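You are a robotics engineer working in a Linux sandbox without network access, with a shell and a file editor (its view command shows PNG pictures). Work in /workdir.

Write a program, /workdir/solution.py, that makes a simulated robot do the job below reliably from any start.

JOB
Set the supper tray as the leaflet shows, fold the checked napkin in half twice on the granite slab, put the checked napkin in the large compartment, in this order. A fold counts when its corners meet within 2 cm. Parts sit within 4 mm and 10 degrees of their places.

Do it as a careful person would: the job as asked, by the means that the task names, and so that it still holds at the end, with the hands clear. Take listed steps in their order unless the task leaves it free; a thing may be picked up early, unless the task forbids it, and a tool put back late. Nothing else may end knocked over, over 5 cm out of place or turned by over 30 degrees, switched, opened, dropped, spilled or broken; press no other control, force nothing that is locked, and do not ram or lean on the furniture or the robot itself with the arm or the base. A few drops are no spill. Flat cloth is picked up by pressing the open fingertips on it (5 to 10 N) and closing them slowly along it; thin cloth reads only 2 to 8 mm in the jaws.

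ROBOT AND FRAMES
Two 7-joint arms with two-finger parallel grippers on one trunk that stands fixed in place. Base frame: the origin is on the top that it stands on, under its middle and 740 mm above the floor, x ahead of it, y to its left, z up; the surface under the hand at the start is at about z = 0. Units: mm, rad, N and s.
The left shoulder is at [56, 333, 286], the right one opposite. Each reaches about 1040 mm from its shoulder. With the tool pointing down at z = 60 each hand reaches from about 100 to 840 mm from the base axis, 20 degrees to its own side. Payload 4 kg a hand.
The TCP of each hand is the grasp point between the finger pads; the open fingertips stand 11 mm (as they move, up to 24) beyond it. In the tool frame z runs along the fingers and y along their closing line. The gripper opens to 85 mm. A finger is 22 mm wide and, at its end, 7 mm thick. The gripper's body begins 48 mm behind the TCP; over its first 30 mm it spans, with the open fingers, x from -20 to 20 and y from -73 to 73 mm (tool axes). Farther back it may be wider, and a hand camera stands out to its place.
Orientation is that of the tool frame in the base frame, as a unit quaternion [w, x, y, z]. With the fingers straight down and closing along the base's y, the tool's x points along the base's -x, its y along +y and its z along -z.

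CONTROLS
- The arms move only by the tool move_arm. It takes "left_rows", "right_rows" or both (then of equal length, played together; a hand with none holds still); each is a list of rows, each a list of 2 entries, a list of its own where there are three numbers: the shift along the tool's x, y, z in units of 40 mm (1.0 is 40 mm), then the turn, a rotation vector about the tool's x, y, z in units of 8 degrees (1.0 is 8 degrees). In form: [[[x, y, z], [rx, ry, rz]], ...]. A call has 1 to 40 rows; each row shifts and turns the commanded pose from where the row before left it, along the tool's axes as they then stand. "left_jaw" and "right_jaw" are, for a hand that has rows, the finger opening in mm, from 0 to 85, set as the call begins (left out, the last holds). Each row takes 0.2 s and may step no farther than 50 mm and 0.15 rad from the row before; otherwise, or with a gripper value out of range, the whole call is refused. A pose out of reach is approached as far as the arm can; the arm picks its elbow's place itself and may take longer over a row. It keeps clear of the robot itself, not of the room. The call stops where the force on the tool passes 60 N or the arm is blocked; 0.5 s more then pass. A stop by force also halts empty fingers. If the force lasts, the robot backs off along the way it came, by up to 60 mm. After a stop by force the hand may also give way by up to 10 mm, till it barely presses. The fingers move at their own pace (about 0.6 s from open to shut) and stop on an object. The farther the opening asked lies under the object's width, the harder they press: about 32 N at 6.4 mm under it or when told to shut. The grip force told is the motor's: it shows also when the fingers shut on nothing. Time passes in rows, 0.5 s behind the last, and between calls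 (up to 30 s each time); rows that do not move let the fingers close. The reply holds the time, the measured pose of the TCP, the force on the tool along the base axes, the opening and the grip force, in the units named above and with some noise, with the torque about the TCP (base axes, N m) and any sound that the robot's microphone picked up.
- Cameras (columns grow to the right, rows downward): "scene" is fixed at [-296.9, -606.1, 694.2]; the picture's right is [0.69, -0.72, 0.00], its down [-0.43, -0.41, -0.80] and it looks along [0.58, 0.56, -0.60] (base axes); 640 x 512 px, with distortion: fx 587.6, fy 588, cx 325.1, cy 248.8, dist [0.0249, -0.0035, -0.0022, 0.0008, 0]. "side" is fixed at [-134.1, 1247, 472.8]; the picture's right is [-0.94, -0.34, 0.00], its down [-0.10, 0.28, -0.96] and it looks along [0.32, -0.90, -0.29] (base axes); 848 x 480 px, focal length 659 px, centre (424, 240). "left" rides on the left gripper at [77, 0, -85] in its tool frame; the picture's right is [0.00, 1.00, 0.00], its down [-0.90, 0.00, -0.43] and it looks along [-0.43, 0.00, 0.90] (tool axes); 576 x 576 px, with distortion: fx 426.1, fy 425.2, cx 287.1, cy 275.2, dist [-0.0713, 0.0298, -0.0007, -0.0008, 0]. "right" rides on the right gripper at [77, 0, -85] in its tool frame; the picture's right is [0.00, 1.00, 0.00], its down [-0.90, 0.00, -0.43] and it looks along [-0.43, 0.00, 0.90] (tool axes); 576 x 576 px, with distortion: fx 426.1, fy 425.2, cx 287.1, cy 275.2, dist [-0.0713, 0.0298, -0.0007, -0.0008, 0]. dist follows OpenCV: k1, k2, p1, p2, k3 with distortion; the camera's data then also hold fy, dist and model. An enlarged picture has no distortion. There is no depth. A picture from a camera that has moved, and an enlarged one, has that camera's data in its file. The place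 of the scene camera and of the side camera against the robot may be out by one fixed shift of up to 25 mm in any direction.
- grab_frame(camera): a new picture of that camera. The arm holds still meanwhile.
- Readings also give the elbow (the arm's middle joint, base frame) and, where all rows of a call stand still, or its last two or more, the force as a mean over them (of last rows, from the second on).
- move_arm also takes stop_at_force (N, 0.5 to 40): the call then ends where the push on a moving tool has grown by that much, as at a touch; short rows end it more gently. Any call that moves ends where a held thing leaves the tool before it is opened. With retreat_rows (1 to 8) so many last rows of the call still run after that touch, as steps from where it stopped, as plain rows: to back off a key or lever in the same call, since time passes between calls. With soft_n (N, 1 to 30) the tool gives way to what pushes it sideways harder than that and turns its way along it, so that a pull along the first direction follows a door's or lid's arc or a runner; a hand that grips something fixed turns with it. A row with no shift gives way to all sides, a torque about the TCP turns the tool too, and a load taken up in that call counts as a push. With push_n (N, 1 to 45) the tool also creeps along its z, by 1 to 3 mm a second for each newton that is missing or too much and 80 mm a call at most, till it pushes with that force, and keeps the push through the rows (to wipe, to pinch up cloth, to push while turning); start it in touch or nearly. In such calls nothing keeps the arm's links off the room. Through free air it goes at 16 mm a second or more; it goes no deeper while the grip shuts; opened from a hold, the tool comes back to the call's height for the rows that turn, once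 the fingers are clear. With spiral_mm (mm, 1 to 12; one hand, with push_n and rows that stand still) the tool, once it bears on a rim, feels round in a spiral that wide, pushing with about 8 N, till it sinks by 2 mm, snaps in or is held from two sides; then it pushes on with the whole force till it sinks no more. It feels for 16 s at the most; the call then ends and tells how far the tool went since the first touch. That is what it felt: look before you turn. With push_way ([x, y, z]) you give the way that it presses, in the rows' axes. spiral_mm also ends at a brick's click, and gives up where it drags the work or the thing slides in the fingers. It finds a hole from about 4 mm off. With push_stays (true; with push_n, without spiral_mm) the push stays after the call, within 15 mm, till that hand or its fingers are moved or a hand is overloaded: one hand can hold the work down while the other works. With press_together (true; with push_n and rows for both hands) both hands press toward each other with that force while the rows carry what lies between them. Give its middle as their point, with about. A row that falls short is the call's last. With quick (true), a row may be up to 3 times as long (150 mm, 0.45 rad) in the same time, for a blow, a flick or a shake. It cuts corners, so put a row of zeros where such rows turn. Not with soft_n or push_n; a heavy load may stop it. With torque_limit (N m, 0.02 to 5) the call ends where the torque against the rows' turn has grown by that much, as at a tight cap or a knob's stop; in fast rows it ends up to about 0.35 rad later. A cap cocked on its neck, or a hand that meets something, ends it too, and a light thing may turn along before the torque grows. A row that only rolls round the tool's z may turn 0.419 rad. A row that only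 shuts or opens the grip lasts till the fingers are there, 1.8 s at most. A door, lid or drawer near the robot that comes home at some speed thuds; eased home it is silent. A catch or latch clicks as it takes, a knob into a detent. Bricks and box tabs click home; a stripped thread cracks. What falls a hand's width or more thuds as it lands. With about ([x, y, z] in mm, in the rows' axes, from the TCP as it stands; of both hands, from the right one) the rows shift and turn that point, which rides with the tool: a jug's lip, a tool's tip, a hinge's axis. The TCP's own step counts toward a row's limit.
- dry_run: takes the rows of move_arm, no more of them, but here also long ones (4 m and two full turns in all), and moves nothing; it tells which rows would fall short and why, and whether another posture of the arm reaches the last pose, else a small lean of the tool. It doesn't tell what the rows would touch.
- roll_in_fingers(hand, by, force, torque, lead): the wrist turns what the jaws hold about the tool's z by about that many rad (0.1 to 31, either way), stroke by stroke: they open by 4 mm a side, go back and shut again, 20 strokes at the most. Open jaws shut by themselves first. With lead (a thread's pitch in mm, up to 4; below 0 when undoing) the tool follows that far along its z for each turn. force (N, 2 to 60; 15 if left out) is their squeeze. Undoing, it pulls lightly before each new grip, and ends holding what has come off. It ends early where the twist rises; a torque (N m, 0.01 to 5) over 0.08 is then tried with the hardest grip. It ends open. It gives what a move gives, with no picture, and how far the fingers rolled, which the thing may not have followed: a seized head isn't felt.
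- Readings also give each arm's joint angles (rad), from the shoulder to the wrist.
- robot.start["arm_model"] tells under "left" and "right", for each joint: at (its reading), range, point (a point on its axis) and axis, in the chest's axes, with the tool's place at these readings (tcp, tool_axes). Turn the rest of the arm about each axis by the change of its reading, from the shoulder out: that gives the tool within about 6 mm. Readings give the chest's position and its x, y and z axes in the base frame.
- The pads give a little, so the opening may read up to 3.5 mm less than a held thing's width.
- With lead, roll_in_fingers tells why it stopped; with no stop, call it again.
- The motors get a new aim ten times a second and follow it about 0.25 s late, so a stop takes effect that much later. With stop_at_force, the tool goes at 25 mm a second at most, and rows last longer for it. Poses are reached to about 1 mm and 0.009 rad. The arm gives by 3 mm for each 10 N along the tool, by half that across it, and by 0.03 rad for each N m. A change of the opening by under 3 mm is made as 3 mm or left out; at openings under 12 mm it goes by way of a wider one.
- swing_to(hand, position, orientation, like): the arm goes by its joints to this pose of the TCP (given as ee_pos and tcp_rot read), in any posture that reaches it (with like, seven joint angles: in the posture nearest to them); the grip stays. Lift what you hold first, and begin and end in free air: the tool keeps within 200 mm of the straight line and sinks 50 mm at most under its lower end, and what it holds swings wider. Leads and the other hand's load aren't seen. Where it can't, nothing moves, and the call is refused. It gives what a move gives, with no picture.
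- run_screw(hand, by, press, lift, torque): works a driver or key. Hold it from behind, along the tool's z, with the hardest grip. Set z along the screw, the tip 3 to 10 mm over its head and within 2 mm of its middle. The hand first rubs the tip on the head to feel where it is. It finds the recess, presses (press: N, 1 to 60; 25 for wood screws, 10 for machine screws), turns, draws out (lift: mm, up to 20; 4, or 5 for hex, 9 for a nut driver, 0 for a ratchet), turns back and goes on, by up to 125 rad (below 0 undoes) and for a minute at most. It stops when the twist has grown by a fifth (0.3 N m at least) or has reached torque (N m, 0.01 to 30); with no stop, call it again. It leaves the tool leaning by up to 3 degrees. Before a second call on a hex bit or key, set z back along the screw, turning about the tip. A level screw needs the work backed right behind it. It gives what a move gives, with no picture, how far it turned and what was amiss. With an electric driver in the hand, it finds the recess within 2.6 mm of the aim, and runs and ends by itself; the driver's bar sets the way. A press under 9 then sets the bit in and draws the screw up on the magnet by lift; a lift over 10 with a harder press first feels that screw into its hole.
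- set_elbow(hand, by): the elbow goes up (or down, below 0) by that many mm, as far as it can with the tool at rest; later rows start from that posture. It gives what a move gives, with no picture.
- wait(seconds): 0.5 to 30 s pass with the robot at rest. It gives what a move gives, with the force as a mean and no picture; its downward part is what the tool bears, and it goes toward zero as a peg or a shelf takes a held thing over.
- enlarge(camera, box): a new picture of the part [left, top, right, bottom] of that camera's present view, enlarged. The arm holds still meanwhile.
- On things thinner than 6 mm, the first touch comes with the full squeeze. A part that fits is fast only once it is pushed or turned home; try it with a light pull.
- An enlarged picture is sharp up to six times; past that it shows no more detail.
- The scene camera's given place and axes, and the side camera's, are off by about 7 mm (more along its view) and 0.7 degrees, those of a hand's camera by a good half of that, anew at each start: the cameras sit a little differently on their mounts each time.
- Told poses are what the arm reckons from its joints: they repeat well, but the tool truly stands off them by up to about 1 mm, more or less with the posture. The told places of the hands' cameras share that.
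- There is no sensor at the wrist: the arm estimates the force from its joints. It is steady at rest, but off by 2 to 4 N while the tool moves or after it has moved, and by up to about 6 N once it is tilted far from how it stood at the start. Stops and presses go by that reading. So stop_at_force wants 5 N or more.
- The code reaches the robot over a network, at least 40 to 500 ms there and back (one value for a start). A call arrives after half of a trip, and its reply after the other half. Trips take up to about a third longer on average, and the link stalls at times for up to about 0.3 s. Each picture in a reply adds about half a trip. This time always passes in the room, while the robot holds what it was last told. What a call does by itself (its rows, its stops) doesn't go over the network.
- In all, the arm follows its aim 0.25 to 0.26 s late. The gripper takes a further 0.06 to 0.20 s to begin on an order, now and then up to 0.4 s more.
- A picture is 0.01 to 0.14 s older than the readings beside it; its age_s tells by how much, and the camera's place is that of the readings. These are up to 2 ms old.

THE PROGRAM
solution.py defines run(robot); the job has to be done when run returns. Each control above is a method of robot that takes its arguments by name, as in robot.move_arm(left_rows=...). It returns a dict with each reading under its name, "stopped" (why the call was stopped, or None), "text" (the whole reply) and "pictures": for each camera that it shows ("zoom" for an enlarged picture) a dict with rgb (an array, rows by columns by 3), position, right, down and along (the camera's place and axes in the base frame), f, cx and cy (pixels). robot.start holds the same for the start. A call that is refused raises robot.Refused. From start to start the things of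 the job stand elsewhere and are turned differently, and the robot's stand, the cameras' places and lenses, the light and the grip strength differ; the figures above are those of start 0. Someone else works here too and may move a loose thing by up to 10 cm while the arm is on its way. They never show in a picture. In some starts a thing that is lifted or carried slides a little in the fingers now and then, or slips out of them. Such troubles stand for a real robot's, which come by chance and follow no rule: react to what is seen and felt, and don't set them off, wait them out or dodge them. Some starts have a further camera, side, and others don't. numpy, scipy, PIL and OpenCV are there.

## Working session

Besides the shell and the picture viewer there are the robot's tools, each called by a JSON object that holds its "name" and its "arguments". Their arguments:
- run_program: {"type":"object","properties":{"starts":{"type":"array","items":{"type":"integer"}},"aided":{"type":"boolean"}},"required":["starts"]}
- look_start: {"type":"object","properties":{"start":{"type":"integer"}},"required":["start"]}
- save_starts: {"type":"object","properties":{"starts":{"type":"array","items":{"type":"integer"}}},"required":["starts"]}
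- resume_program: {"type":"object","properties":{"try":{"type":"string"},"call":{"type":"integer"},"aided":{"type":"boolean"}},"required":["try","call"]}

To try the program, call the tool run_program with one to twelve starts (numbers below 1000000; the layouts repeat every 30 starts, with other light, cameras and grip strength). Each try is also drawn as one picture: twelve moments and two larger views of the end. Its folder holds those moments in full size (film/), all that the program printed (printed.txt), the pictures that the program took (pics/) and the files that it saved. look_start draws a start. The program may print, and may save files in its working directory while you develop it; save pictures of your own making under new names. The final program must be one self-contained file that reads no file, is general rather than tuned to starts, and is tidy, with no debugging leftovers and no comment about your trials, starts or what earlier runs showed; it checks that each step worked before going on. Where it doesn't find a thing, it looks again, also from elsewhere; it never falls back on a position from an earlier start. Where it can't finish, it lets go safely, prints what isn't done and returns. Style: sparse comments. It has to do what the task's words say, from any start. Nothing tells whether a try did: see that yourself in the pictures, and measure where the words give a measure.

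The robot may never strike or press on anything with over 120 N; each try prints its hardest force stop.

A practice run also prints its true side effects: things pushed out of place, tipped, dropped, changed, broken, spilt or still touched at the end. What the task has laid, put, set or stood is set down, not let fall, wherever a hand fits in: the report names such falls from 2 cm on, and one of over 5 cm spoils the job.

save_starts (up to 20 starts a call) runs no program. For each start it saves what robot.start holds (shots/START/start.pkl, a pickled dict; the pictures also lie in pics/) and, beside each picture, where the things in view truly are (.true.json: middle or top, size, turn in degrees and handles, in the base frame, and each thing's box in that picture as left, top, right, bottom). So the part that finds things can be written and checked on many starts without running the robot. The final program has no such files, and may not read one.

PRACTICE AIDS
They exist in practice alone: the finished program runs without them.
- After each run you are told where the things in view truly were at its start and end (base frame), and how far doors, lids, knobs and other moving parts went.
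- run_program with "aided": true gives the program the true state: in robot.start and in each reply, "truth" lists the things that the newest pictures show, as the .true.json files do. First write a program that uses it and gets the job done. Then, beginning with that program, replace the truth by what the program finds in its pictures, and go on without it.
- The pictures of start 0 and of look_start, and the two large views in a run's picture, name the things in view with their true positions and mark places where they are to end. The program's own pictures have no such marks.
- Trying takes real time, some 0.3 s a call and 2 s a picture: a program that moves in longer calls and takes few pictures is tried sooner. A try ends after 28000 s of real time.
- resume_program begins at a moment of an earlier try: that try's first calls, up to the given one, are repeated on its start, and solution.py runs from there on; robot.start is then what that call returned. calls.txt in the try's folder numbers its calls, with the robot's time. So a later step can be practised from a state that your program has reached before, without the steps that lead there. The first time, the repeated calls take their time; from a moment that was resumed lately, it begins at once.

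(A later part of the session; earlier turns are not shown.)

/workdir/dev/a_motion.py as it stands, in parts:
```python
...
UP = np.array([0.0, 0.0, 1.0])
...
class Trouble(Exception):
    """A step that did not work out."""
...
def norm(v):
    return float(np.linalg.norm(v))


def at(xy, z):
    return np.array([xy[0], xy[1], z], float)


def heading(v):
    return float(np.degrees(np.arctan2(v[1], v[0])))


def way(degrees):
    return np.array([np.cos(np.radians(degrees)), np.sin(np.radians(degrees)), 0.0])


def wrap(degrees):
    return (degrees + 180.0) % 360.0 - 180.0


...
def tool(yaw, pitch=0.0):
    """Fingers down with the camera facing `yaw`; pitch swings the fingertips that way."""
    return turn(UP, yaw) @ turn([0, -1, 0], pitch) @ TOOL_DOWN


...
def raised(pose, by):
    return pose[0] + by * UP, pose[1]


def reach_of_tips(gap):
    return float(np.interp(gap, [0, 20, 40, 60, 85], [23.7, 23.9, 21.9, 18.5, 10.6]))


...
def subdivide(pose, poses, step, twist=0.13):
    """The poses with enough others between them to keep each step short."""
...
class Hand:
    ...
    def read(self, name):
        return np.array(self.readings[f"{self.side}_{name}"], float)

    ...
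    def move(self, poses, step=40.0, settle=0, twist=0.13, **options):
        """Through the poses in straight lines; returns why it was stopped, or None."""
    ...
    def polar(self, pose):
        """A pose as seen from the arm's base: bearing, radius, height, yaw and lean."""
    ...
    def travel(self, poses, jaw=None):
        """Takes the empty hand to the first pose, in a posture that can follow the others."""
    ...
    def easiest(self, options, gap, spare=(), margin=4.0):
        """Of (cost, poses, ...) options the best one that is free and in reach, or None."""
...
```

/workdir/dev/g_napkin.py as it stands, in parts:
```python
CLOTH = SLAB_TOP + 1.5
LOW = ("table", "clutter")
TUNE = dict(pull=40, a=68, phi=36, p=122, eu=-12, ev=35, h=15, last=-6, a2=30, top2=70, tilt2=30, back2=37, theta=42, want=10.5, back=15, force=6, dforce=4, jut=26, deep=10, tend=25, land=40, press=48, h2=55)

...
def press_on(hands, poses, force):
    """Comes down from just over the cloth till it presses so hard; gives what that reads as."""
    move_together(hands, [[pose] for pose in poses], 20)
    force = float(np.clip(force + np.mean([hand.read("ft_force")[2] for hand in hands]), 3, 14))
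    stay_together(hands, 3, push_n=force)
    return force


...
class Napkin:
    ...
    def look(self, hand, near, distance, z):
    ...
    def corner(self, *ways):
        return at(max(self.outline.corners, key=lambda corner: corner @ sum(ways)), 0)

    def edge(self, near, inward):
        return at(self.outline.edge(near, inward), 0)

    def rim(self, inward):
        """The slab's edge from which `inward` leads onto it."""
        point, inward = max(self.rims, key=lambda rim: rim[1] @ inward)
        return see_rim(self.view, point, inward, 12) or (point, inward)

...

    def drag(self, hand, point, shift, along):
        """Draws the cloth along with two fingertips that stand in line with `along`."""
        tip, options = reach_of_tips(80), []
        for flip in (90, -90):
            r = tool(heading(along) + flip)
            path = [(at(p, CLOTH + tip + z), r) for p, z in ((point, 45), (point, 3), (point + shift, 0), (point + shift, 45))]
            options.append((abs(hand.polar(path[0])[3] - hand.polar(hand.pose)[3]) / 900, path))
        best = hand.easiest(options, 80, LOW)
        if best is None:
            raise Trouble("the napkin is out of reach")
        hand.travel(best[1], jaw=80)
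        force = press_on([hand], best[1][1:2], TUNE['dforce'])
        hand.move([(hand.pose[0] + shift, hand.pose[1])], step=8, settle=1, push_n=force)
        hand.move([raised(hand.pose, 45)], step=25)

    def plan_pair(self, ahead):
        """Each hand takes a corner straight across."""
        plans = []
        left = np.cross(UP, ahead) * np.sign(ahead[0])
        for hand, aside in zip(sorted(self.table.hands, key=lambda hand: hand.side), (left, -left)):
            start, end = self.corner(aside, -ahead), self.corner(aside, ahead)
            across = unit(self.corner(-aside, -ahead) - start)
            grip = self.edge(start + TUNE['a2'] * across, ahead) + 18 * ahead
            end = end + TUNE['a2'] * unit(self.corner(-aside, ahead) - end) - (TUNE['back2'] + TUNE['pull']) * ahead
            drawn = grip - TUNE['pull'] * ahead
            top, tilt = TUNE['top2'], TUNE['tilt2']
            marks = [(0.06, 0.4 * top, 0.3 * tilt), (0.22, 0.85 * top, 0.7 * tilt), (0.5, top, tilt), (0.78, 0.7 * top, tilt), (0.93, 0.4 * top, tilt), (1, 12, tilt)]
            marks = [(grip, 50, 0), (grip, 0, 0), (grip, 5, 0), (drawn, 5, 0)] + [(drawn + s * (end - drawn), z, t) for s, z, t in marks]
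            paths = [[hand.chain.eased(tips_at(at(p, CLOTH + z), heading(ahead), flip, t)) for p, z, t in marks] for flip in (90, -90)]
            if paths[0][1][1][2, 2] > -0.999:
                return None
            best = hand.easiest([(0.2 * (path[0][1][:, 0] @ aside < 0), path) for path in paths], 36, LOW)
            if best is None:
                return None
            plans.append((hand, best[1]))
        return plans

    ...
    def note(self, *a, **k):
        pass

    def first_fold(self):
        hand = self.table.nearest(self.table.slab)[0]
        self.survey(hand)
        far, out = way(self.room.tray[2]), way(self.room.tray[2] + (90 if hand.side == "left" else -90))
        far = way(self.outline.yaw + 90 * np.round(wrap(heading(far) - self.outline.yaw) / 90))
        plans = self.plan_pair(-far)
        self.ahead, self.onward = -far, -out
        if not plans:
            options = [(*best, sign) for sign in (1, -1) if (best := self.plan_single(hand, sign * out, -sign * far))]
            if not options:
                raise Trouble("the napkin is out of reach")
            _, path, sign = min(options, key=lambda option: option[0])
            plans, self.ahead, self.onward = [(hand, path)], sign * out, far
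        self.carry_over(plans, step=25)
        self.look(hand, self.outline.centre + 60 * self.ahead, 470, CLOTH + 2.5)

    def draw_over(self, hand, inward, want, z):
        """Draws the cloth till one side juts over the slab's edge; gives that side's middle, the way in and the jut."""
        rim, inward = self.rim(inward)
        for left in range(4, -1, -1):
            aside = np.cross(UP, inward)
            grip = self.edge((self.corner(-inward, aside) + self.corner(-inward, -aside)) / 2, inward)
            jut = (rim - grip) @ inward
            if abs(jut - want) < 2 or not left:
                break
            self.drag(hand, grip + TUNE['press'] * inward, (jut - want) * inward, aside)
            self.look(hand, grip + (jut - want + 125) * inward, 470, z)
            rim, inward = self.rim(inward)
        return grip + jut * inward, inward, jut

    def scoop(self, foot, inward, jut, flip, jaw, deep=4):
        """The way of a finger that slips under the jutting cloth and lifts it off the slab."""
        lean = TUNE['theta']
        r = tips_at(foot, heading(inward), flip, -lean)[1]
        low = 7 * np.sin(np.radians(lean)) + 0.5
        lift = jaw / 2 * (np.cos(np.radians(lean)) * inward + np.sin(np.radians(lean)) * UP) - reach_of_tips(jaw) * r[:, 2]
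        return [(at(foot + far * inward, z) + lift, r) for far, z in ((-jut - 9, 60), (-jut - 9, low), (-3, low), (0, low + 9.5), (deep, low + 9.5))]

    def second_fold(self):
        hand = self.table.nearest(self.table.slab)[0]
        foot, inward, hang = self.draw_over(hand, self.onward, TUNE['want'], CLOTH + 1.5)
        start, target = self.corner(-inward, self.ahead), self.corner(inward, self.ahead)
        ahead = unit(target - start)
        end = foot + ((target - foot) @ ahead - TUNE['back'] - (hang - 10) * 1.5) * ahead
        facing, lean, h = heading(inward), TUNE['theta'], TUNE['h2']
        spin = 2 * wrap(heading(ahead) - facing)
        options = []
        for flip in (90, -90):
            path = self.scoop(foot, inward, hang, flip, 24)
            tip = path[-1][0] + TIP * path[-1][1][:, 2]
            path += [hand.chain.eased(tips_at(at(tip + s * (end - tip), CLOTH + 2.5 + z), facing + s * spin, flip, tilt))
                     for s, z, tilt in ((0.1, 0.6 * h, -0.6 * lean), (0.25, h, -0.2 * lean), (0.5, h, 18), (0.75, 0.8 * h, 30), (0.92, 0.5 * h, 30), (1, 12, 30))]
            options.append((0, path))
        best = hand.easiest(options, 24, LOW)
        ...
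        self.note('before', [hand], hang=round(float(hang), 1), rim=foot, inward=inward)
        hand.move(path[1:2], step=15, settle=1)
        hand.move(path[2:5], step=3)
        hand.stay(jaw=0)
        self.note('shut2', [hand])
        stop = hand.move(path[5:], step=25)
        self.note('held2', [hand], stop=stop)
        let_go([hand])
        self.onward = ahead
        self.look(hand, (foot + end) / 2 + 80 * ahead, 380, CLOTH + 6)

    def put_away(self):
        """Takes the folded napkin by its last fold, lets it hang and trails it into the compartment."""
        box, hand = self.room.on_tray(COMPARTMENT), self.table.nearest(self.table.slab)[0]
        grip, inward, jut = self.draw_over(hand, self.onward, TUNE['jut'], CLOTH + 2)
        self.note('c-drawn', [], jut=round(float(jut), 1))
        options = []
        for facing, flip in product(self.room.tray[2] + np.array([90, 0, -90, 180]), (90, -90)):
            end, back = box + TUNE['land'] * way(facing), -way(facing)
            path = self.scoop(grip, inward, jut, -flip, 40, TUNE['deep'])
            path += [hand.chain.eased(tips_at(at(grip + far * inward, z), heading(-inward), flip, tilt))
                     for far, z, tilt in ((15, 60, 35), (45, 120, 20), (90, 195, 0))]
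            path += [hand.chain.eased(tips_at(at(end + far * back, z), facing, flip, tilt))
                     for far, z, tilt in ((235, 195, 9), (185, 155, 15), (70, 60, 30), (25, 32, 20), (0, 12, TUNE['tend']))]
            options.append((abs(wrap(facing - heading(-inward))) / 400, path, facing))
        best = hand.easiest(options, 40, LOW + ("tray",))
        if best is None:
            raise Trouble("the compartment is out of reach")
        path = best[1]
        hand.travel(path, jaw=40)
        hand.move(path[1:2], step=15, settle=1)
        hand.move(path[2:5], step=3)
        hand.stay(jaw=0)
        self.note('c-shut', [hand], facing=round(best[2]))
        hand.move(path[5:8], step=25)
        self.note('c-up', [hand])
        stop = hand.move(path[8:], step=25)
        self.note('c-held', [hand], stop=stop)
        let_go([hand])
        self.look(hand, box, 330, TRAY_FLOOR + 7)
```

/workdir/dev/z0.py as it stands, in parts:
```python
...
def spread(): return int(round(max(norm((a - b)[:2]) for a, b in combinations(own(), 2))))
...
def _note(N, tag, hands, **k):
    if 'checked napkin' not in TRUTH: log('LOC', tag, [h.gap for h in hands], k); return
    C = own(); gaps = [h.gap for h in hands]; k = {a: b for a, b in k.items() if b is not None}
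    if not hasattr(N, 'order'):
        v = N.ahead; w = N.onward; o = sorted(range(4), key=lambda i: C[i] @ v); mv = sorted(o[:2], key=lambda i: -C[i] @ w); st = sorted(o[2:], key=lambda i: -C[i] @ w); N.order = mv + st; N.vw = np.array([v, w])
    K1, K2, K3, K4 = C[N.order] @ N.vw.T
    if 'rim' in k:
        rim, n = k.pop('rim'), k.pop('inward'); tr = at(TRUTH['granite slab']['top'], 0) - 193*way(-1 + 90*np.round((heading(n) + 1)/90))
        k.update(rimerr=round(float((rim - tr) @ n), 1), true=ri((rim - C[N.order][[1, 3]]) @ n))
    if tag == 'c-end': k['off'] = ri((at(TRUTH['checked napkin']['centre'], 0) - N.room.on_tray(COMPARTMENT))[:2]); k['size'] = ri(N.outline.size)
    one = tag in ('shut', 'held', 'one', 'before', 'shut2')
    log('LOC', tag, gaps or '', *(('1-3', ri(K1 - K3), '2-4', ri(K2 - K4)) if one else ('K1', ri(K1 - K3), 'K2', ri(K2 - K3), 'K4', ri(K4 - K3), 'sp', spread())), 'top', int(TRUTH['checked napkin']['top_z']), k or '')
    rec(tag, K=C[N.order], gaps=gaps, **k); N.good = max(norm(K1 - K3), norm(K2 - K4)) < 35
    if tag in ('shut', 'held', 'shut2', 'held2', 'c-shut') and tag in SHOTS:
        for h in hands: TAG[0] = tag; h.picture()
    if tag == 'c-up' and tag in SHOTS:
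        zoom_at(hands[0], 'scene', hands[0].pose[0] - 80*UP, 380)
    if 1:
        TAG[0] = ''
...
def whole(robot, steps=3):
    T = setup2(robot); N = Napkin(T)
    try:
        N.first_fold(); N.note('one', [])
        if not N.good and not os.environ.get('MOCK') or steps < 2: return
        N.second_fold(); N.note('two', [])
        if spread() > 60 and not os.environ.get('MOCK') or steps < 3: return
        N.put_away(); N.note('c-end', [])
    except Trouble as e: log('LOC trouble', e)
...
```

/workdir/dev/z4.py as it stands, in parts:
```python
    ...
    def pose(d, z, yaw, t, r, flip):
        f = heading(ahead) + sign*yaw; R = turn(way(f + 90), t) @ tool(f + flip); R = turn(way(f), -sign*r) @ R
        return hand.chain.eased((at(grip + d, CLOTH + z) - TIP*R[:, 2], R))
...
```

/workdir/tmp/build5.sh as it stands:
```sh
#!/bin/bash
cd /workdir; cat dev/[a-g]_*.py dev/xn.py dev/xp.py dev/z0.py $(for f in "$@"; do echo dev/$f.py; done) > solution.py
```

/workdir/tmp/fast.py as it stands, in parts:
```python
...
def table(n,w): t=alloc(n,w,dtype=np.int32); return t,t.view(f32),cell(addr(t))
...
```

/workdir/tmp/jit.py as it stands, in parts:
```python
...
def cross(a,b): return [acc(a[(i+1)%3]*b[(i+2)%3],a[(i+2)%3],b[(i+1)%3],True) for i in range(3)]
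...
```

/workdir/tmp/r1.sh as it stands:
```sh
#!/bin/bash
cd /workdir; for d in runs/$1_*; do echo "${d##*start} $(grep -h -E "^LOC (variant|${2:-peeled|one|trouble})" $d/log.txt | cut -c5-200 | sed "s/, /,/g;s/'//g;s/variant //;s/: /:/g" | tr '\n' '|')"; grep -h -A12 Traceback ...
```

View /workdir/tmp/m1.png

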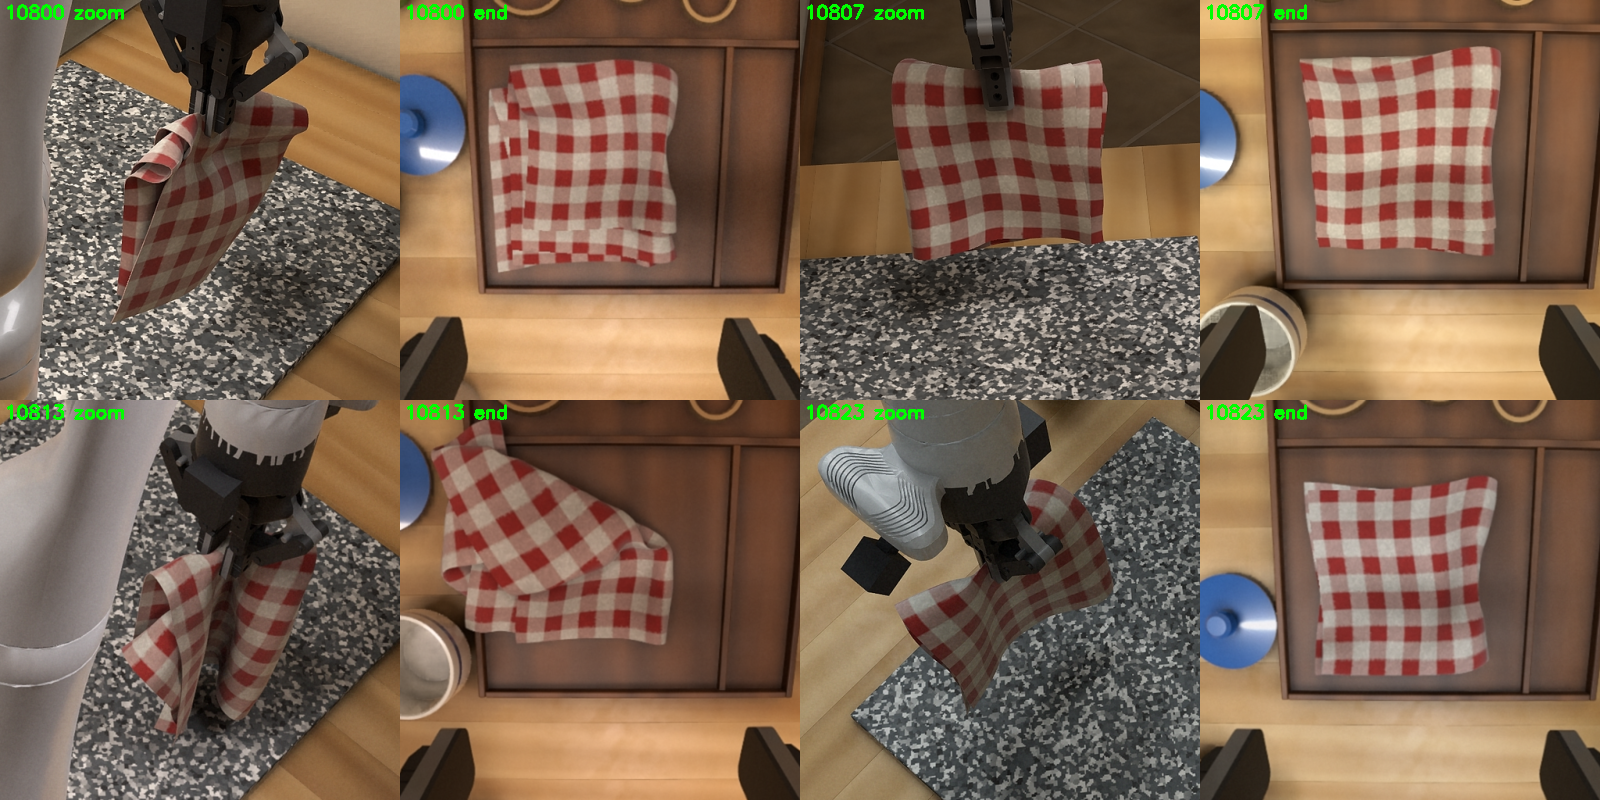

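```bash
cd /workdir; grep -a -B3 -A1 "c-held" runs/045_start10842/log.txt | cut -c1-900; cat tmp/chk.sh; sed -n 1,60p tmp/mock.py | cut -c1-200
```

```text
151.3 move_arm right {'right_rows': 9} -> [264.1, -660.8, 219.1] F [-0.3, 1.5, -0.1] T [-0.51, -0.15, -0.15] gap 3.6 28.1 q [-0.41, 0.34, 0.81, 1.85, -0.29, 1.07, -0.26]  real 24.4
LOC c-up [3.6] K1 [-1, 28] K2 [6, 32] K4 [-14, 29] sp 33 top 228 
155.9 move_arm right {'right_rows': 39} -> [176.9, -393.1, 219.2] F [-0.8, 0.7, 1.8] T [-0.21, -0.52, 0.03] gap 3.6 27.4 q [-0.48, -0.28, -0.14, 2.4, 0.07, 1.09, -3.06] ["right hand out of reach, approached as far as the arm can: row 15 (row 15: the arm would meet the robot's body; short by 17.0 mm and 0.105 rad)"] real 28.0
LOC c-held [3.6] K1 [15, -15] K2 [18, -26] K4 [31, -15] sp 35 top 230 {'stop': 'out of reach'}
157.2 move_arm right {'right_rows': 1, 'right_jaw': 22.0} -> [177.0, -393.2, 219.2] F [-0.7, 0.8, 2.0] T [-0.22, -0.53, -0.02] gap 21.6 0.0 q [-0.47, -0.28, -0.14, 2.4, 0.07, 1.09, -3.06]  real 7.4
#!/bin/bash
cd /workdir; for s in "$@"; do ( python tmp/mock.py $s >/dev/null 2>tmp/err_$s.txt; echo "$s $(grep -h -E 'LOC (tilts|trouble|c-shut)' tmp/mk_start$s/log.txt | cut -c5- | tr '\n' ' ') $(tail -1 tmp/err_$s.txt)"; rm -rf tmp/mk_start$s tmp/err_$s.txt ) & while [ $(jobs -r | wc -l) -ge 2 ]; do sleep 0.2; done; done; wait
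import pickle,sys,os,importlib.util,numpy as np,json,cv2,time
from scipy.spatial.transform import Rotation
spec=importlib.util.spec_from_file_location('solution','/workdir/solution.py')
os.makedirs('/workdir/tmp/mk_start%s'%sys.argv[1],exist_ok=True); os.chdir('/workdir/tmp/mk_start%s'%sys.argv[1]); open('log.txt','w').close()
S=importlib.util.module_from_spec(spec); spec.loader.exec_module(S)
class Robot:
    class Refused(Exception): pass
    def __init__(s,n):
        s.start=pickle.load(open('/workdir/shots/%d/start.pkl'%(n%30),'rb')); s.r=dict(s.start); s.ch={h:S.Chain(s.start,h) for h in('left','right')}; s.n=0
        s.t0=list({t['name']:t for c in ('right','left','scene','side') for t in json.load(open('/workdir/shots/%d/pics/000_%s.true.json'%(n%30,c)))['things']}.values()); s.held=None
        s.c=np.array([t for t in s.t0 if t['name']=='checked napkin'][0]['own_corners']); s.start['truth']=s.truth(); s.rows=0
    def truth(s):
        out=[dict(t) for t in s.t0]
        for t in out:
            if t['name']=='checked napkin': t['own_corners']=s.c.tolist()
        return out
    def out(s,text=""):
        s.c[:,2]=30 if os.environ.get("UP") else s.c[:,2]
        s.r.update(text=text,stopped=None,truth=s.truth()); return dict(s.r)
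    def put(s,h,p,R,q):
        x,y,z,w=Rotation.from_matrix(R).as_quat(); s.r[h+'_ee_pos']=p.round(1).tolist(); s.r[h+'_tcp_rot']=[w,x,y,z]; s.r[h+'_joint angles']=q.tolist()
    def move_arm(s,**k):
        for h in('left','right'):
            if h+'_rows' not in k: continue
            p=np.array(s.r[h+'_ee_pos'])
            w,x,y,z=s.r[h+'_tcp_rot']; R=Rotation.from_quat([x,y,z,w]).as_matrix()
            W={'soup cup':5,'soup cup cover':22,'relish dish':51,'salt pot':31,'pepper pot':31,'beech soup spoon':12}
            near=min((t for t in s.t0 if t['name'] in W),key=lambda t:abs(np.linalg.norm((t['centre']-p-15*R[:,2])[:2])-39*(t['name']=='soup cup')))
            if s.held and k.get(h+'_jaw',0)>5:
                t=s.held[0]; z0=66 if 'cover' in t['name'] else 6; t['centre'][2]=z0+t['size'][2]/2; t['foot_top_z']=[z0,z0+t['size'][2]]; s.held=None; s.r[h+'_finger_gap']=k[h+'_jaw']
            elif k.get(h+'_jaw',9)<5 and np.linalg.norm(near['centre']-p)<75:
                s.held=(near,R.T@(near['centre']-p),near['yaw']-S.heading(R[:,1])); s.r[h+'_finger_gap']=W[near['name']]
            elif h+'_jaw' in k:
                if s.r[h+'_finger_gap']>5 and k[h+'_jaw']<5: s.g=p
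                if s.r[h+'_finger_gap']<5 and k[h+'_jaw']>5 and p[2]<80 and (h=='right' or 'right_rows' not in k):
                    d=(p-s.g)[:2]; ax=int(abs(d[1])>abs(d[0])); sg=np.sign(d[ax]); c=s.c.copy()
                    if s.n<2:
                        for i in range(4):
                            if (c[i,ax]-c[:,ax].mean())*sg<0:
                                j=min((j for j in range(4) if (c[j,ax]-c[:,ax].mean())*sg>0),key=lambda j:abs(c[j,1-ax]-c[i,1-ax])); s.c[i]=c[j]
                        s.c[:,ax]-=(58 if 'left_rows' in k and 'right_rows' in k else 20)*sg
                    s.n+=1
                s.r[h+'_finger_gap']=max(k[h+'_jaw'],4.0)
            w,x,y,z=s.r[h+'_tcp_rot']; R=Rotation.from_quat([x,y,z,w]).as_matrix(); q=np.array([s.r[h+'_joint angles']])
            assert 1<=len(k[h+'_rows'])<=40
            for d,r in k[h+'_rows']:
                assert np.linalg.norm(d)*40<=50*(1+2*k.get("quick",0)) and np.linalg.norm(r)*8<=8.6*(1+2*k.get("quick",0)); s.rows+=1
                p=p+R@np.array(d)*40; R=R@Rotation.from_rotvec(np.radians(8*np.array(r))).as_matrix(); q,_,_=s.ch[h].approach(q,(p,R),3)
            if k.get('push_n') and s.r[h+'_finger_gap']>60: s.c[:,:2]+=(p-np.array(s.r[h+'_ee_pos']))[:2]
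            s.put(h,p,R,q[0])
            if s.held: t=s.held[0]; t['centre']=(p+R@s.held[1]).tolist(); t['yaw']=s.held[2]+S.heading(R[:,1])
        return s.out()
    def swing_to(s,hand,position,orientation,like):
        w,x,y,z=orientation; s.put(hand,np.array(position),Rotation.from_quat([x,y,z,w]).as_matrix(),np.array(like)); return s.out()
    def grab_frame(s,camera): return {'pictures':{camera:s.start['pictures'].get(camera)},'truth':s.truth(),'text':''}
    def enlarge(s,camera,box): return {'pictures':{'zoom':s.start['pictures'].get(camera)},'truth':s.truth(),'text':''}
R=Robot(int(sys.argv[1]))
def fake(view,near,half=270):
    c=R.c.copy(); lo,hi=c.min(0),c.max(0); mid=np.array([t for t in R.t0 if t['name']=='granite slab'][0]['top'])
    for ax in (0,1):
```

```bash
cd /workdir; bash tmp/r1.sh 045 'shut|held|one|before|two' | grep -E "^108(01|09|36|05|34|03|42|23)" | cut -c1-520; python tmp/tagm.py 045 6 300 'one,two' 10801 10809 10836 10805 10834 10803 10823
```

```text
10801 1 {}|shut [2.1] 1-3 [-324,11] 2-4 [-317,33] top 23 |held [2.1] 1-3 [7,-4] 2-4 [-48,11] top 36 |one  1-3 [7,-4] 2-4 [-3,8] top 26 |before [24.0] 1-3 [7,-4] 2-4 [-3,5] top 26 {hang:10.2,rimerr:-0.4,true:[19,24]}|shut2 [2.1] 1-3 [7,-4] 2-4 [1,-1] top 36 |held2 [2.1] K1 [7,-3] K2 [-22,-45] K4 [8,-26] sp 51 top 55 |two  K1 [7,-3] K2 [-20,-47] K4 [3,7] sp 59 top 40 |
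10803 3 {}|shut [2.1] 1-3 [-317,-29] 2-4 [-324,-5] top 23 |held [2.1] 1-3 [-62,-11] 2-4 [13,7] top 33 |one  1-3 [-3,-7] 2-4 [14,9] top 26 |before [24.3] 1-3 [-3,-7] 2-4 [14,7] top 26 {hang:9.8,rimerr:-2.7,true:[7,14]}|shut2 [2.1] 1-3 [-3,-7] 2-4 [17,8] top 31 |held2 [2.1] K1 [-3,-4] K2 [1,3] K4 [-15,3] sp 16 top 37 |two  K1 [-3,-4] K2 [1,4] K4 [-14,5] sp 15 top 36 |
10805 5 {}|shut [1.9] 1-3 [-316,-30] 2-4 [-324,-2] top 23 |held [1.9] 1-3 [-83,-37] 2-4 [19,11] top 40 |one  1-3 [-78,-28] 2-4 [20,11] top 50 |
10809 9 {}|shut [2.0] 1-3 [-324,14] 2-4 [-315,38] top 23 |held [2.0] 1-3 [1,1] 2-4 [-54,18] top 32 |one  1-3 [2,0] 2-4 [1,13] top 26 |before [24.4] 1-3 [2,0] 2-4 [0,12] top 26 {hang:9.5,rimerr:-0.7,true:[12,24]}|shut2 [2.0] 1-3 [2,0] 2-4 [2,11] top 33 |held2 [2.0] K1 [2,2] K2 [-58,-15] K4 [-3,5] sp 63 top 40 |two  K1 [2,2] K2 [-58,-15] K4 [-4,9] sp 63 top 33 |
10823 23 {}|shut [1.9] 1-3 [-317,-28] 2-4 [-324,-4] top 23 |held [1.9] 1-3 [-55,-14] 2-4 [6,1] top 31 |one  1-3 [4,-16] 2-4 [6,1] top 24 |before [24.0] 1-3 [4,-17] 2-4 [5,0] top 24 {hang:9.2,rimerr:-1.3,true:[14,14]}|shut2 [1.9] 1-3 [4,-17] 2-4 [7,0] top 30 |held2 [1.9] K1 [4,-10] K2 [7,7] K4 [0,2] sp 17 top 33 |two  K1 [4,-10] K2 [7,9] K4 [1,5] sp 19 top 33 |
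10834 4 {a:62}|shut [2.0] 1-3 [-309,-45] 2-4 [-324,-9] top 25 |held [2.0] 1-3 [-59,-40] 2-4 [-16,-20] top 33 |one  1-3 [-51,-48] 2-4 [-16,-20] top 36 |
10836 6 {a:62}|shut [2.0] 1-3 [-324,13] 2-4 [-319,36] top 23 |held [2.0] 1-3 [4,-5] 2-4 [-62,17] top 38 |one  1-3 [4,-5] 2-4 [-6,7] top 26 |before [24.0] 1-3 [4,-5] 2-4 [-6,6] top 26 {hang:10.6,rimerr:-0.8,true:[18,24]}|shut2 [2.0] 1-3 [4,-5] 2-4 [3,3] top 37 |held2 [2.0] K1 [4,2] K2 [-9,23] K4 [-8,-24] sp 47 top 44 |two  K1 [4,1] K2 [-4,24] K4 [-5,18] sp 24 top 27 |
10842 12 {a:62}|shut [1.9] 1-3 [-310,-32] 2-4 [-324,-7] top 27 |held [1.9] 1-3 [-63,-12] 2-4 [20,14] top 37 |one  1-3 [-3,-6] 2-4 [20,13] top 26 |before [24.4] 1-3 [-3,-6] 2-4 [20,12] top 26 {hang:11.7,rimerr:-2.1,true:[5,16]}|shut2 [1.9] 1-3 [-3,-6] 2-4 [25,9] top 31 |held2 [1.9] K1 [-3,1] K2 [2,3] K4 [-19,0] sp 21 top 34 |two  K1 [-3,1] K2 [3,4] K4 [-17,5] sp 20 top 31 |
```

View /workdir/tmp/m1.png

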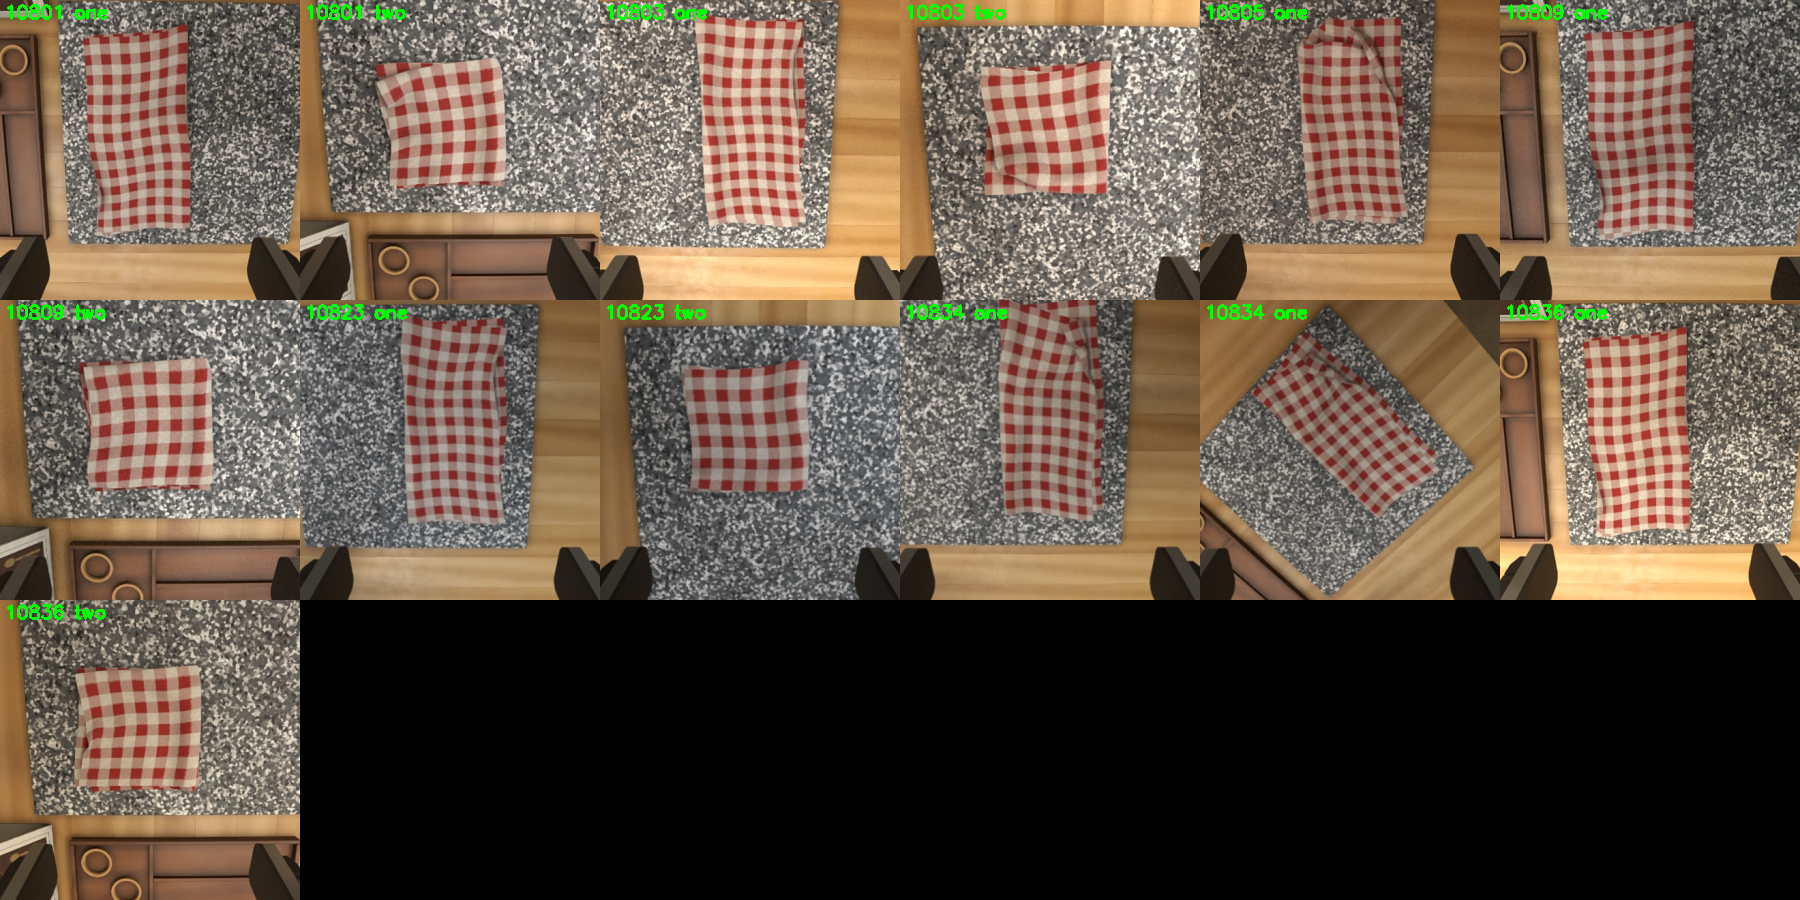

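```bash
cd /workdir; cp dev/g_napkin.py tmp/g_napkin_v2.py; python - <<'E'
import re
s=open('dev/g_napkin.py').read()
s=s.replace("jut=26, deep=10, tend=25, land=40, press=48, h2=55)","jut=12, deep=15, tend=25, land=50, press=48, h2=55, g2=0.5, edge=3, sign=0, jaw3=30, g3=0.5)")
old=s[s.index("    def drag("):s.index("    def plan_pair")]
new='''    def drag(self, hand, point, shift, alongs, spins=(0,)):
        """Draws and turns the cloth with two fingertips that stand in line with one of `alongs`."""
        tip, options = reach_of_tips(80), []
        for along, flip, spin in product(alongs, (90, -90), spins):
            marks = [(0, 45), (0, 3), (0.33, 0), (0.67, 0), (1, 0), (1, 45)]
            path = [(at(point + share * shift, CLOTH + tip + z), tool(heading(along) + flip + share * spin)) for share, z in marks]
            options.append((abs(hand.polar(path[0])[3] - hand.polar(hand.pose)[3]) / 900, path))
        best = hand.easiest(options, 80, LOW)
        if best is None:
            raise Trouble("the napkin is out of reach")
        path = best[1]
        hand.travel(path, jaw=80)
        force = press_on([hand], path[1:2], TUNE['dforce'])
        hand.move([(at(p, hand.pose[0][2]), r) for p, r in path[2:5]], step=8, settle=1, push_n=force)
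        hand.move([raised(hand.pose, 45)], step=25)

'''
s=s.replace(old,new)
s=s.replace("for sign in (1, -1) if (best","for sign in ((TUNE['sign'],) if TUNE['sign'] else (1, -1)) if (best")
s=s.replace("self.drag(hand, grip + TUNE['press'] * inward, (jut - want) * inward, aside)","self.drag(hand, grip + TUNE['press'] * inward, (jut - want) * inward, [aside])")
s=s.replace("""        start, target = self.corner(-inward, self.ahead), self.corner(inward, self.ahead)
""","""        start, target = self.corner(-inward, self.ahead), self.corner(inward, self.ahead)
        aside = np.cross(UP, inward)
        foot = foot + (1 - 2 * TUNE['g2']) * ((start - foot) @ aside) * aside
        hang = (foot - self.edge(foot, inward)) @ inward
""")
s=s.replace("""        grip, inward, jut = self.draw_over(hand, self.onward, TUNE['jut'], CLOTH + 2)
""","""        rim, inward = self.rim(self.onward)
        centre, loose = at(self.outline.centre, 0), self.onward if TUNE['edge'] == 3 else self.ahead
        spin = wrap(heading(-inward) - self.outline.yaw - 90 * np.round(wrap(heading(loose) - self.outline.yaw) / 90))
        shift = ((rim - centre) @ inward + 95) * inward
        self.drag(hand, centre, shift, [way(self.outline.yaw), way(self.outline.yaw + 90)], [spin] + [spin - 360 * np.sign(spin)] * bool(abs(spin) > 135))
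        self.look(hand, centre + shift, 400, CLOTH + 2)
        self.note('c-turned', [], yaw=round(wrap(4 * (self.outline.yaw - heading(inward))) / 4, 1))
        grip, inward, jut = self.draw_over(hand, inward, TUNE['jut'], CLOTH + 2)
""")
s=s.replace("path = self.scoop(grip, inward, jut, -flip, 40, TUNE['deep'])","path = self.scoop(grip, inward, jut, -flip, TUNE['jaw3'], TUNE['deep'])")
s=s.replace("""            options.append((abs(wrap(facing - heading(-inward))) / 400, path, facing))
        best = hand.easiest(options, 40, LOW + ("tray",))""","""            if min(norm((p - hand.chain.base)[:2]) for p, _ in subdivide(path[7], path[8:], 40)) > 190:
                options.append((abs(wrap(facing - heading(-inward))) / 400, path, facing))
        best = hand.easiest(options, TUNE['jaw3'], LOW + ("tray",))""")
s=s.replace("hand.travel(path, jaw=40)","hand.travel(path, jaw=TUNE['jaw3'])")
s=s.replace("((235, 195, 9), (185, 155, 15), (70, 60, 30), (25, 32, 20), (0, 12, TUNE['tend']))","((190, 190, 9), (150, 148, 15), (70, 62, 30), (25, 32, 25), (0, 14, TUNE['tend']))")
s=s.replace("        self.onward = ahead\n","")
open('dev/g_napkin.py','w').write(s)
s=open('dev/z0.py').read()
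s=s.replace("if spread() > 60 and","if spread() > 35 and")
open('dev/z0.py','w').write(s)
E
cat > dev/v1.py <<'E'
V = [dict(g2=0.33, edge=3, back2=40, last=0, eu=-8), dict(g2=0.33, edge=4, sign=-1, back2=40), dict(g2=0.22, edge=3, sign=-1, back2=40, last=0)]
E
bash tmp/build5.sh z5 v1; sed -n 60,100p tmp/mock.py | cut -c1-220; MOCK=1 bash tmp/chk.sh 11160 11161 11163 11193 11183 11167 11192
```

```text
    for ax in (0,1):
        if hi[ax]-lo[ax]<100:
            if lo[ax]>mid[ax]: lo[ax]=hi[ax]-157
            else: hi[ax]=lo[ax]+157
    ce=(lo+hi)/2; sz=(hi-lo)/2
    O=S.Outline(ce,0,[np.array([ce+sz[k%2]*S.way(90*k)+t*S.way(90*k+90) for t in np.arange(-sz[1-k%2]+12,sz[1-k%2]-12,3)]) for k in range(4)]); O.whole=True; return O
os.environ["MOCK"]="1"; S.see_rim=lambda v,near,n,reach:(S.at([t for t in R.t0 if t["name"]=="granite slab"][0]["top"],0)-193*n,n)
S.see_napkin=fake; S.fit_tray=lambda v,p,m,c,**k:(p,m,1.0)
t=time.time(); S.run(R); print('cpu %.1f rows %d'%(time.time()-t,R.rows),end=' ')
11161 c-shut [4.0] K1 [0, 0] K2 [0, 0] K4 [0, 0] sp 0 top 11 {'facing': -91}  
11160 c-shut [4.0] K1 [0, 0] K2 [0, 0] K4 [0, 0] sp 0 top 11 {'facing': -91}  
11193 trouble the napkin's end is out of reach  
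11163 c-shut [4.0] K1 [0, 0] K2 [0, 0] K4 [0, 0] sp 0 top 11 {'facing': -91}  
11183 c-shut [4.0] K1 [0, 0] K2 [0, 0] K4 [0, 0] sp 0 top 11 {'facing': -91}  
11167 c-shut [4.0] K1 [0, 0] K2 [0, 0] K4 [0, 0] sp 0 top 11 {'facing': -91}  
11192 c-shut [4.0] K1 [0, 0] K2 [0, 0] K4 [0, 0] sp 0 top 11 {'facing': -91}  
```

```bash
cd /workdir; python - <<'E'
s=open('dev/g_napkin.py').read()
s=s.replace("""        foot, inward, hang = self.draw_over(hand, self.onward, TUNE['want'], CLOTH + 1.5)
""","""        centre = at(self.outline.centre, 0)
        if norm((centre - 193 * self.onward - hand.chain.base)[:2]) < 270 and abs(self.onward[0]) > 0.7:
            shift = 2 * ((self.table.slab - centre) @ self.ahead) * self.ahead - 25 * self.onward
            self.drag(hand, centre, shift, [self.onward])
            self.look(hand, centre + shift, 470, CLOTH + 1.5)
            self.note('slid', [])
        foot, inward, hang = self.draw_over(hand, self.onward, TUNE['want'], CLOTH + 1.5)
""")
open('dev/g_napkin.py','w').write(s)
s=open('dev/z0.py').read()
s=s.replace("'one', 'before',","'one', 'slid', 'before',")
open('dev/z0.py','w').write(s)
E
bash tmp/build5.sh z5 v1; MOCK=1 bash tmp/chk.sh 11193 11213 11224; python -c "
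for s in [11160,11161,11163,11183,11192,11196,11194,11197,11229,11225,11233,11232]: print(s,s%30,(s//30)%3)"
```

```text
11213 trouble the napkin is out of reach  
11193 trouble the napkin's end is out of reach  
11224 trouble the napkin's end is out of reach  
11160 0 0
11161 1 0
11163 3 0
11183 23 0
11192 2 1
11196 6 1
11194 4 1
11197 7 1
11229 9 2
11225 5 2
11233 13 2
11232 12 2
```

```bash
cd /workdir; for s in 11193 11213; do DBG=1 MOCK=1 python tmp/mock.py $s; grep -a LOC tmp/mk_start$s/log.txt | cut -c1-300; rm -rf tmp/mk_start$s; done
```

```text
cpu 2.2 rows 277 LOC variant 3 {'g2': 0.33, 'edge': 4, 'sign': -1, 'back2': 40}
LOC use  ('right', array([ 357., -223.,   -1.]), array([0., 0., 0., 0., 0., 0.])) #10
LOC shut [4.0] 1-3 [-323, -7] 2-4 [-324, -7] top 11 
LOC held [4.0] 1-3 [-323, -7] 2-4 [-324, -7] top 11 
LOC one  1-3 [0, 0] 2-4 [0, 0] top 11 
LOC slid  1-3 [0, 0] 2-4 [0, 0] top 11 
LOC dbg right clear [63, 63, 63, 62, 63, 118, 110, 113, 75, 35, 12] strain [inf, inf, inf, inf, inf, inf, inf, inf, inf, inf, inf] [ 153. -495.   85.]
LOC dbg right clear [-4, -4, -3, -3, -3, 64, 97, 113, 75, 35, 9] strain [inf, inf, inf, inf, inf, inf, inf, inf, inf, inf, inf] [ 153. -495.   85.]
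LOC trouble the napkin's end is out of reach
cpu 1.5 rows 243 LOC variant 23 {'g2': 0.33, 'edge': 4, 'sign': -1, 'back2': 40}
LOC use  ('right', array([ 357., -153.,   -1.]), array([0., 0., 0., 0., 0., 0.])) #8
LOC shut [4.0] 1-3 [-324, -7] 2-4 [-323, -7] top 11 
LOC held [4.0] 1-3 [-324, -7] 2-4 [-323, -7] top 11 
LOC one  1-3 [0, 0] 2-4 [0, 0] top 11 
LOC slid  1-3 [0, 0] 2-4 [0, 0] top 11 
LOC dbg right clear [90, 90, 87, 83, 79, 79] strain [inf, inf, inf, inf, inf, inf] [ 229. -452.   67.]
LOC dbg right clear [54, 54, 51, 48, 45, 45] strain [inf, inf, inf, inf, inf, inf] [ 229. -452.   67.]
LOC trouble the napkin is out of reach
```

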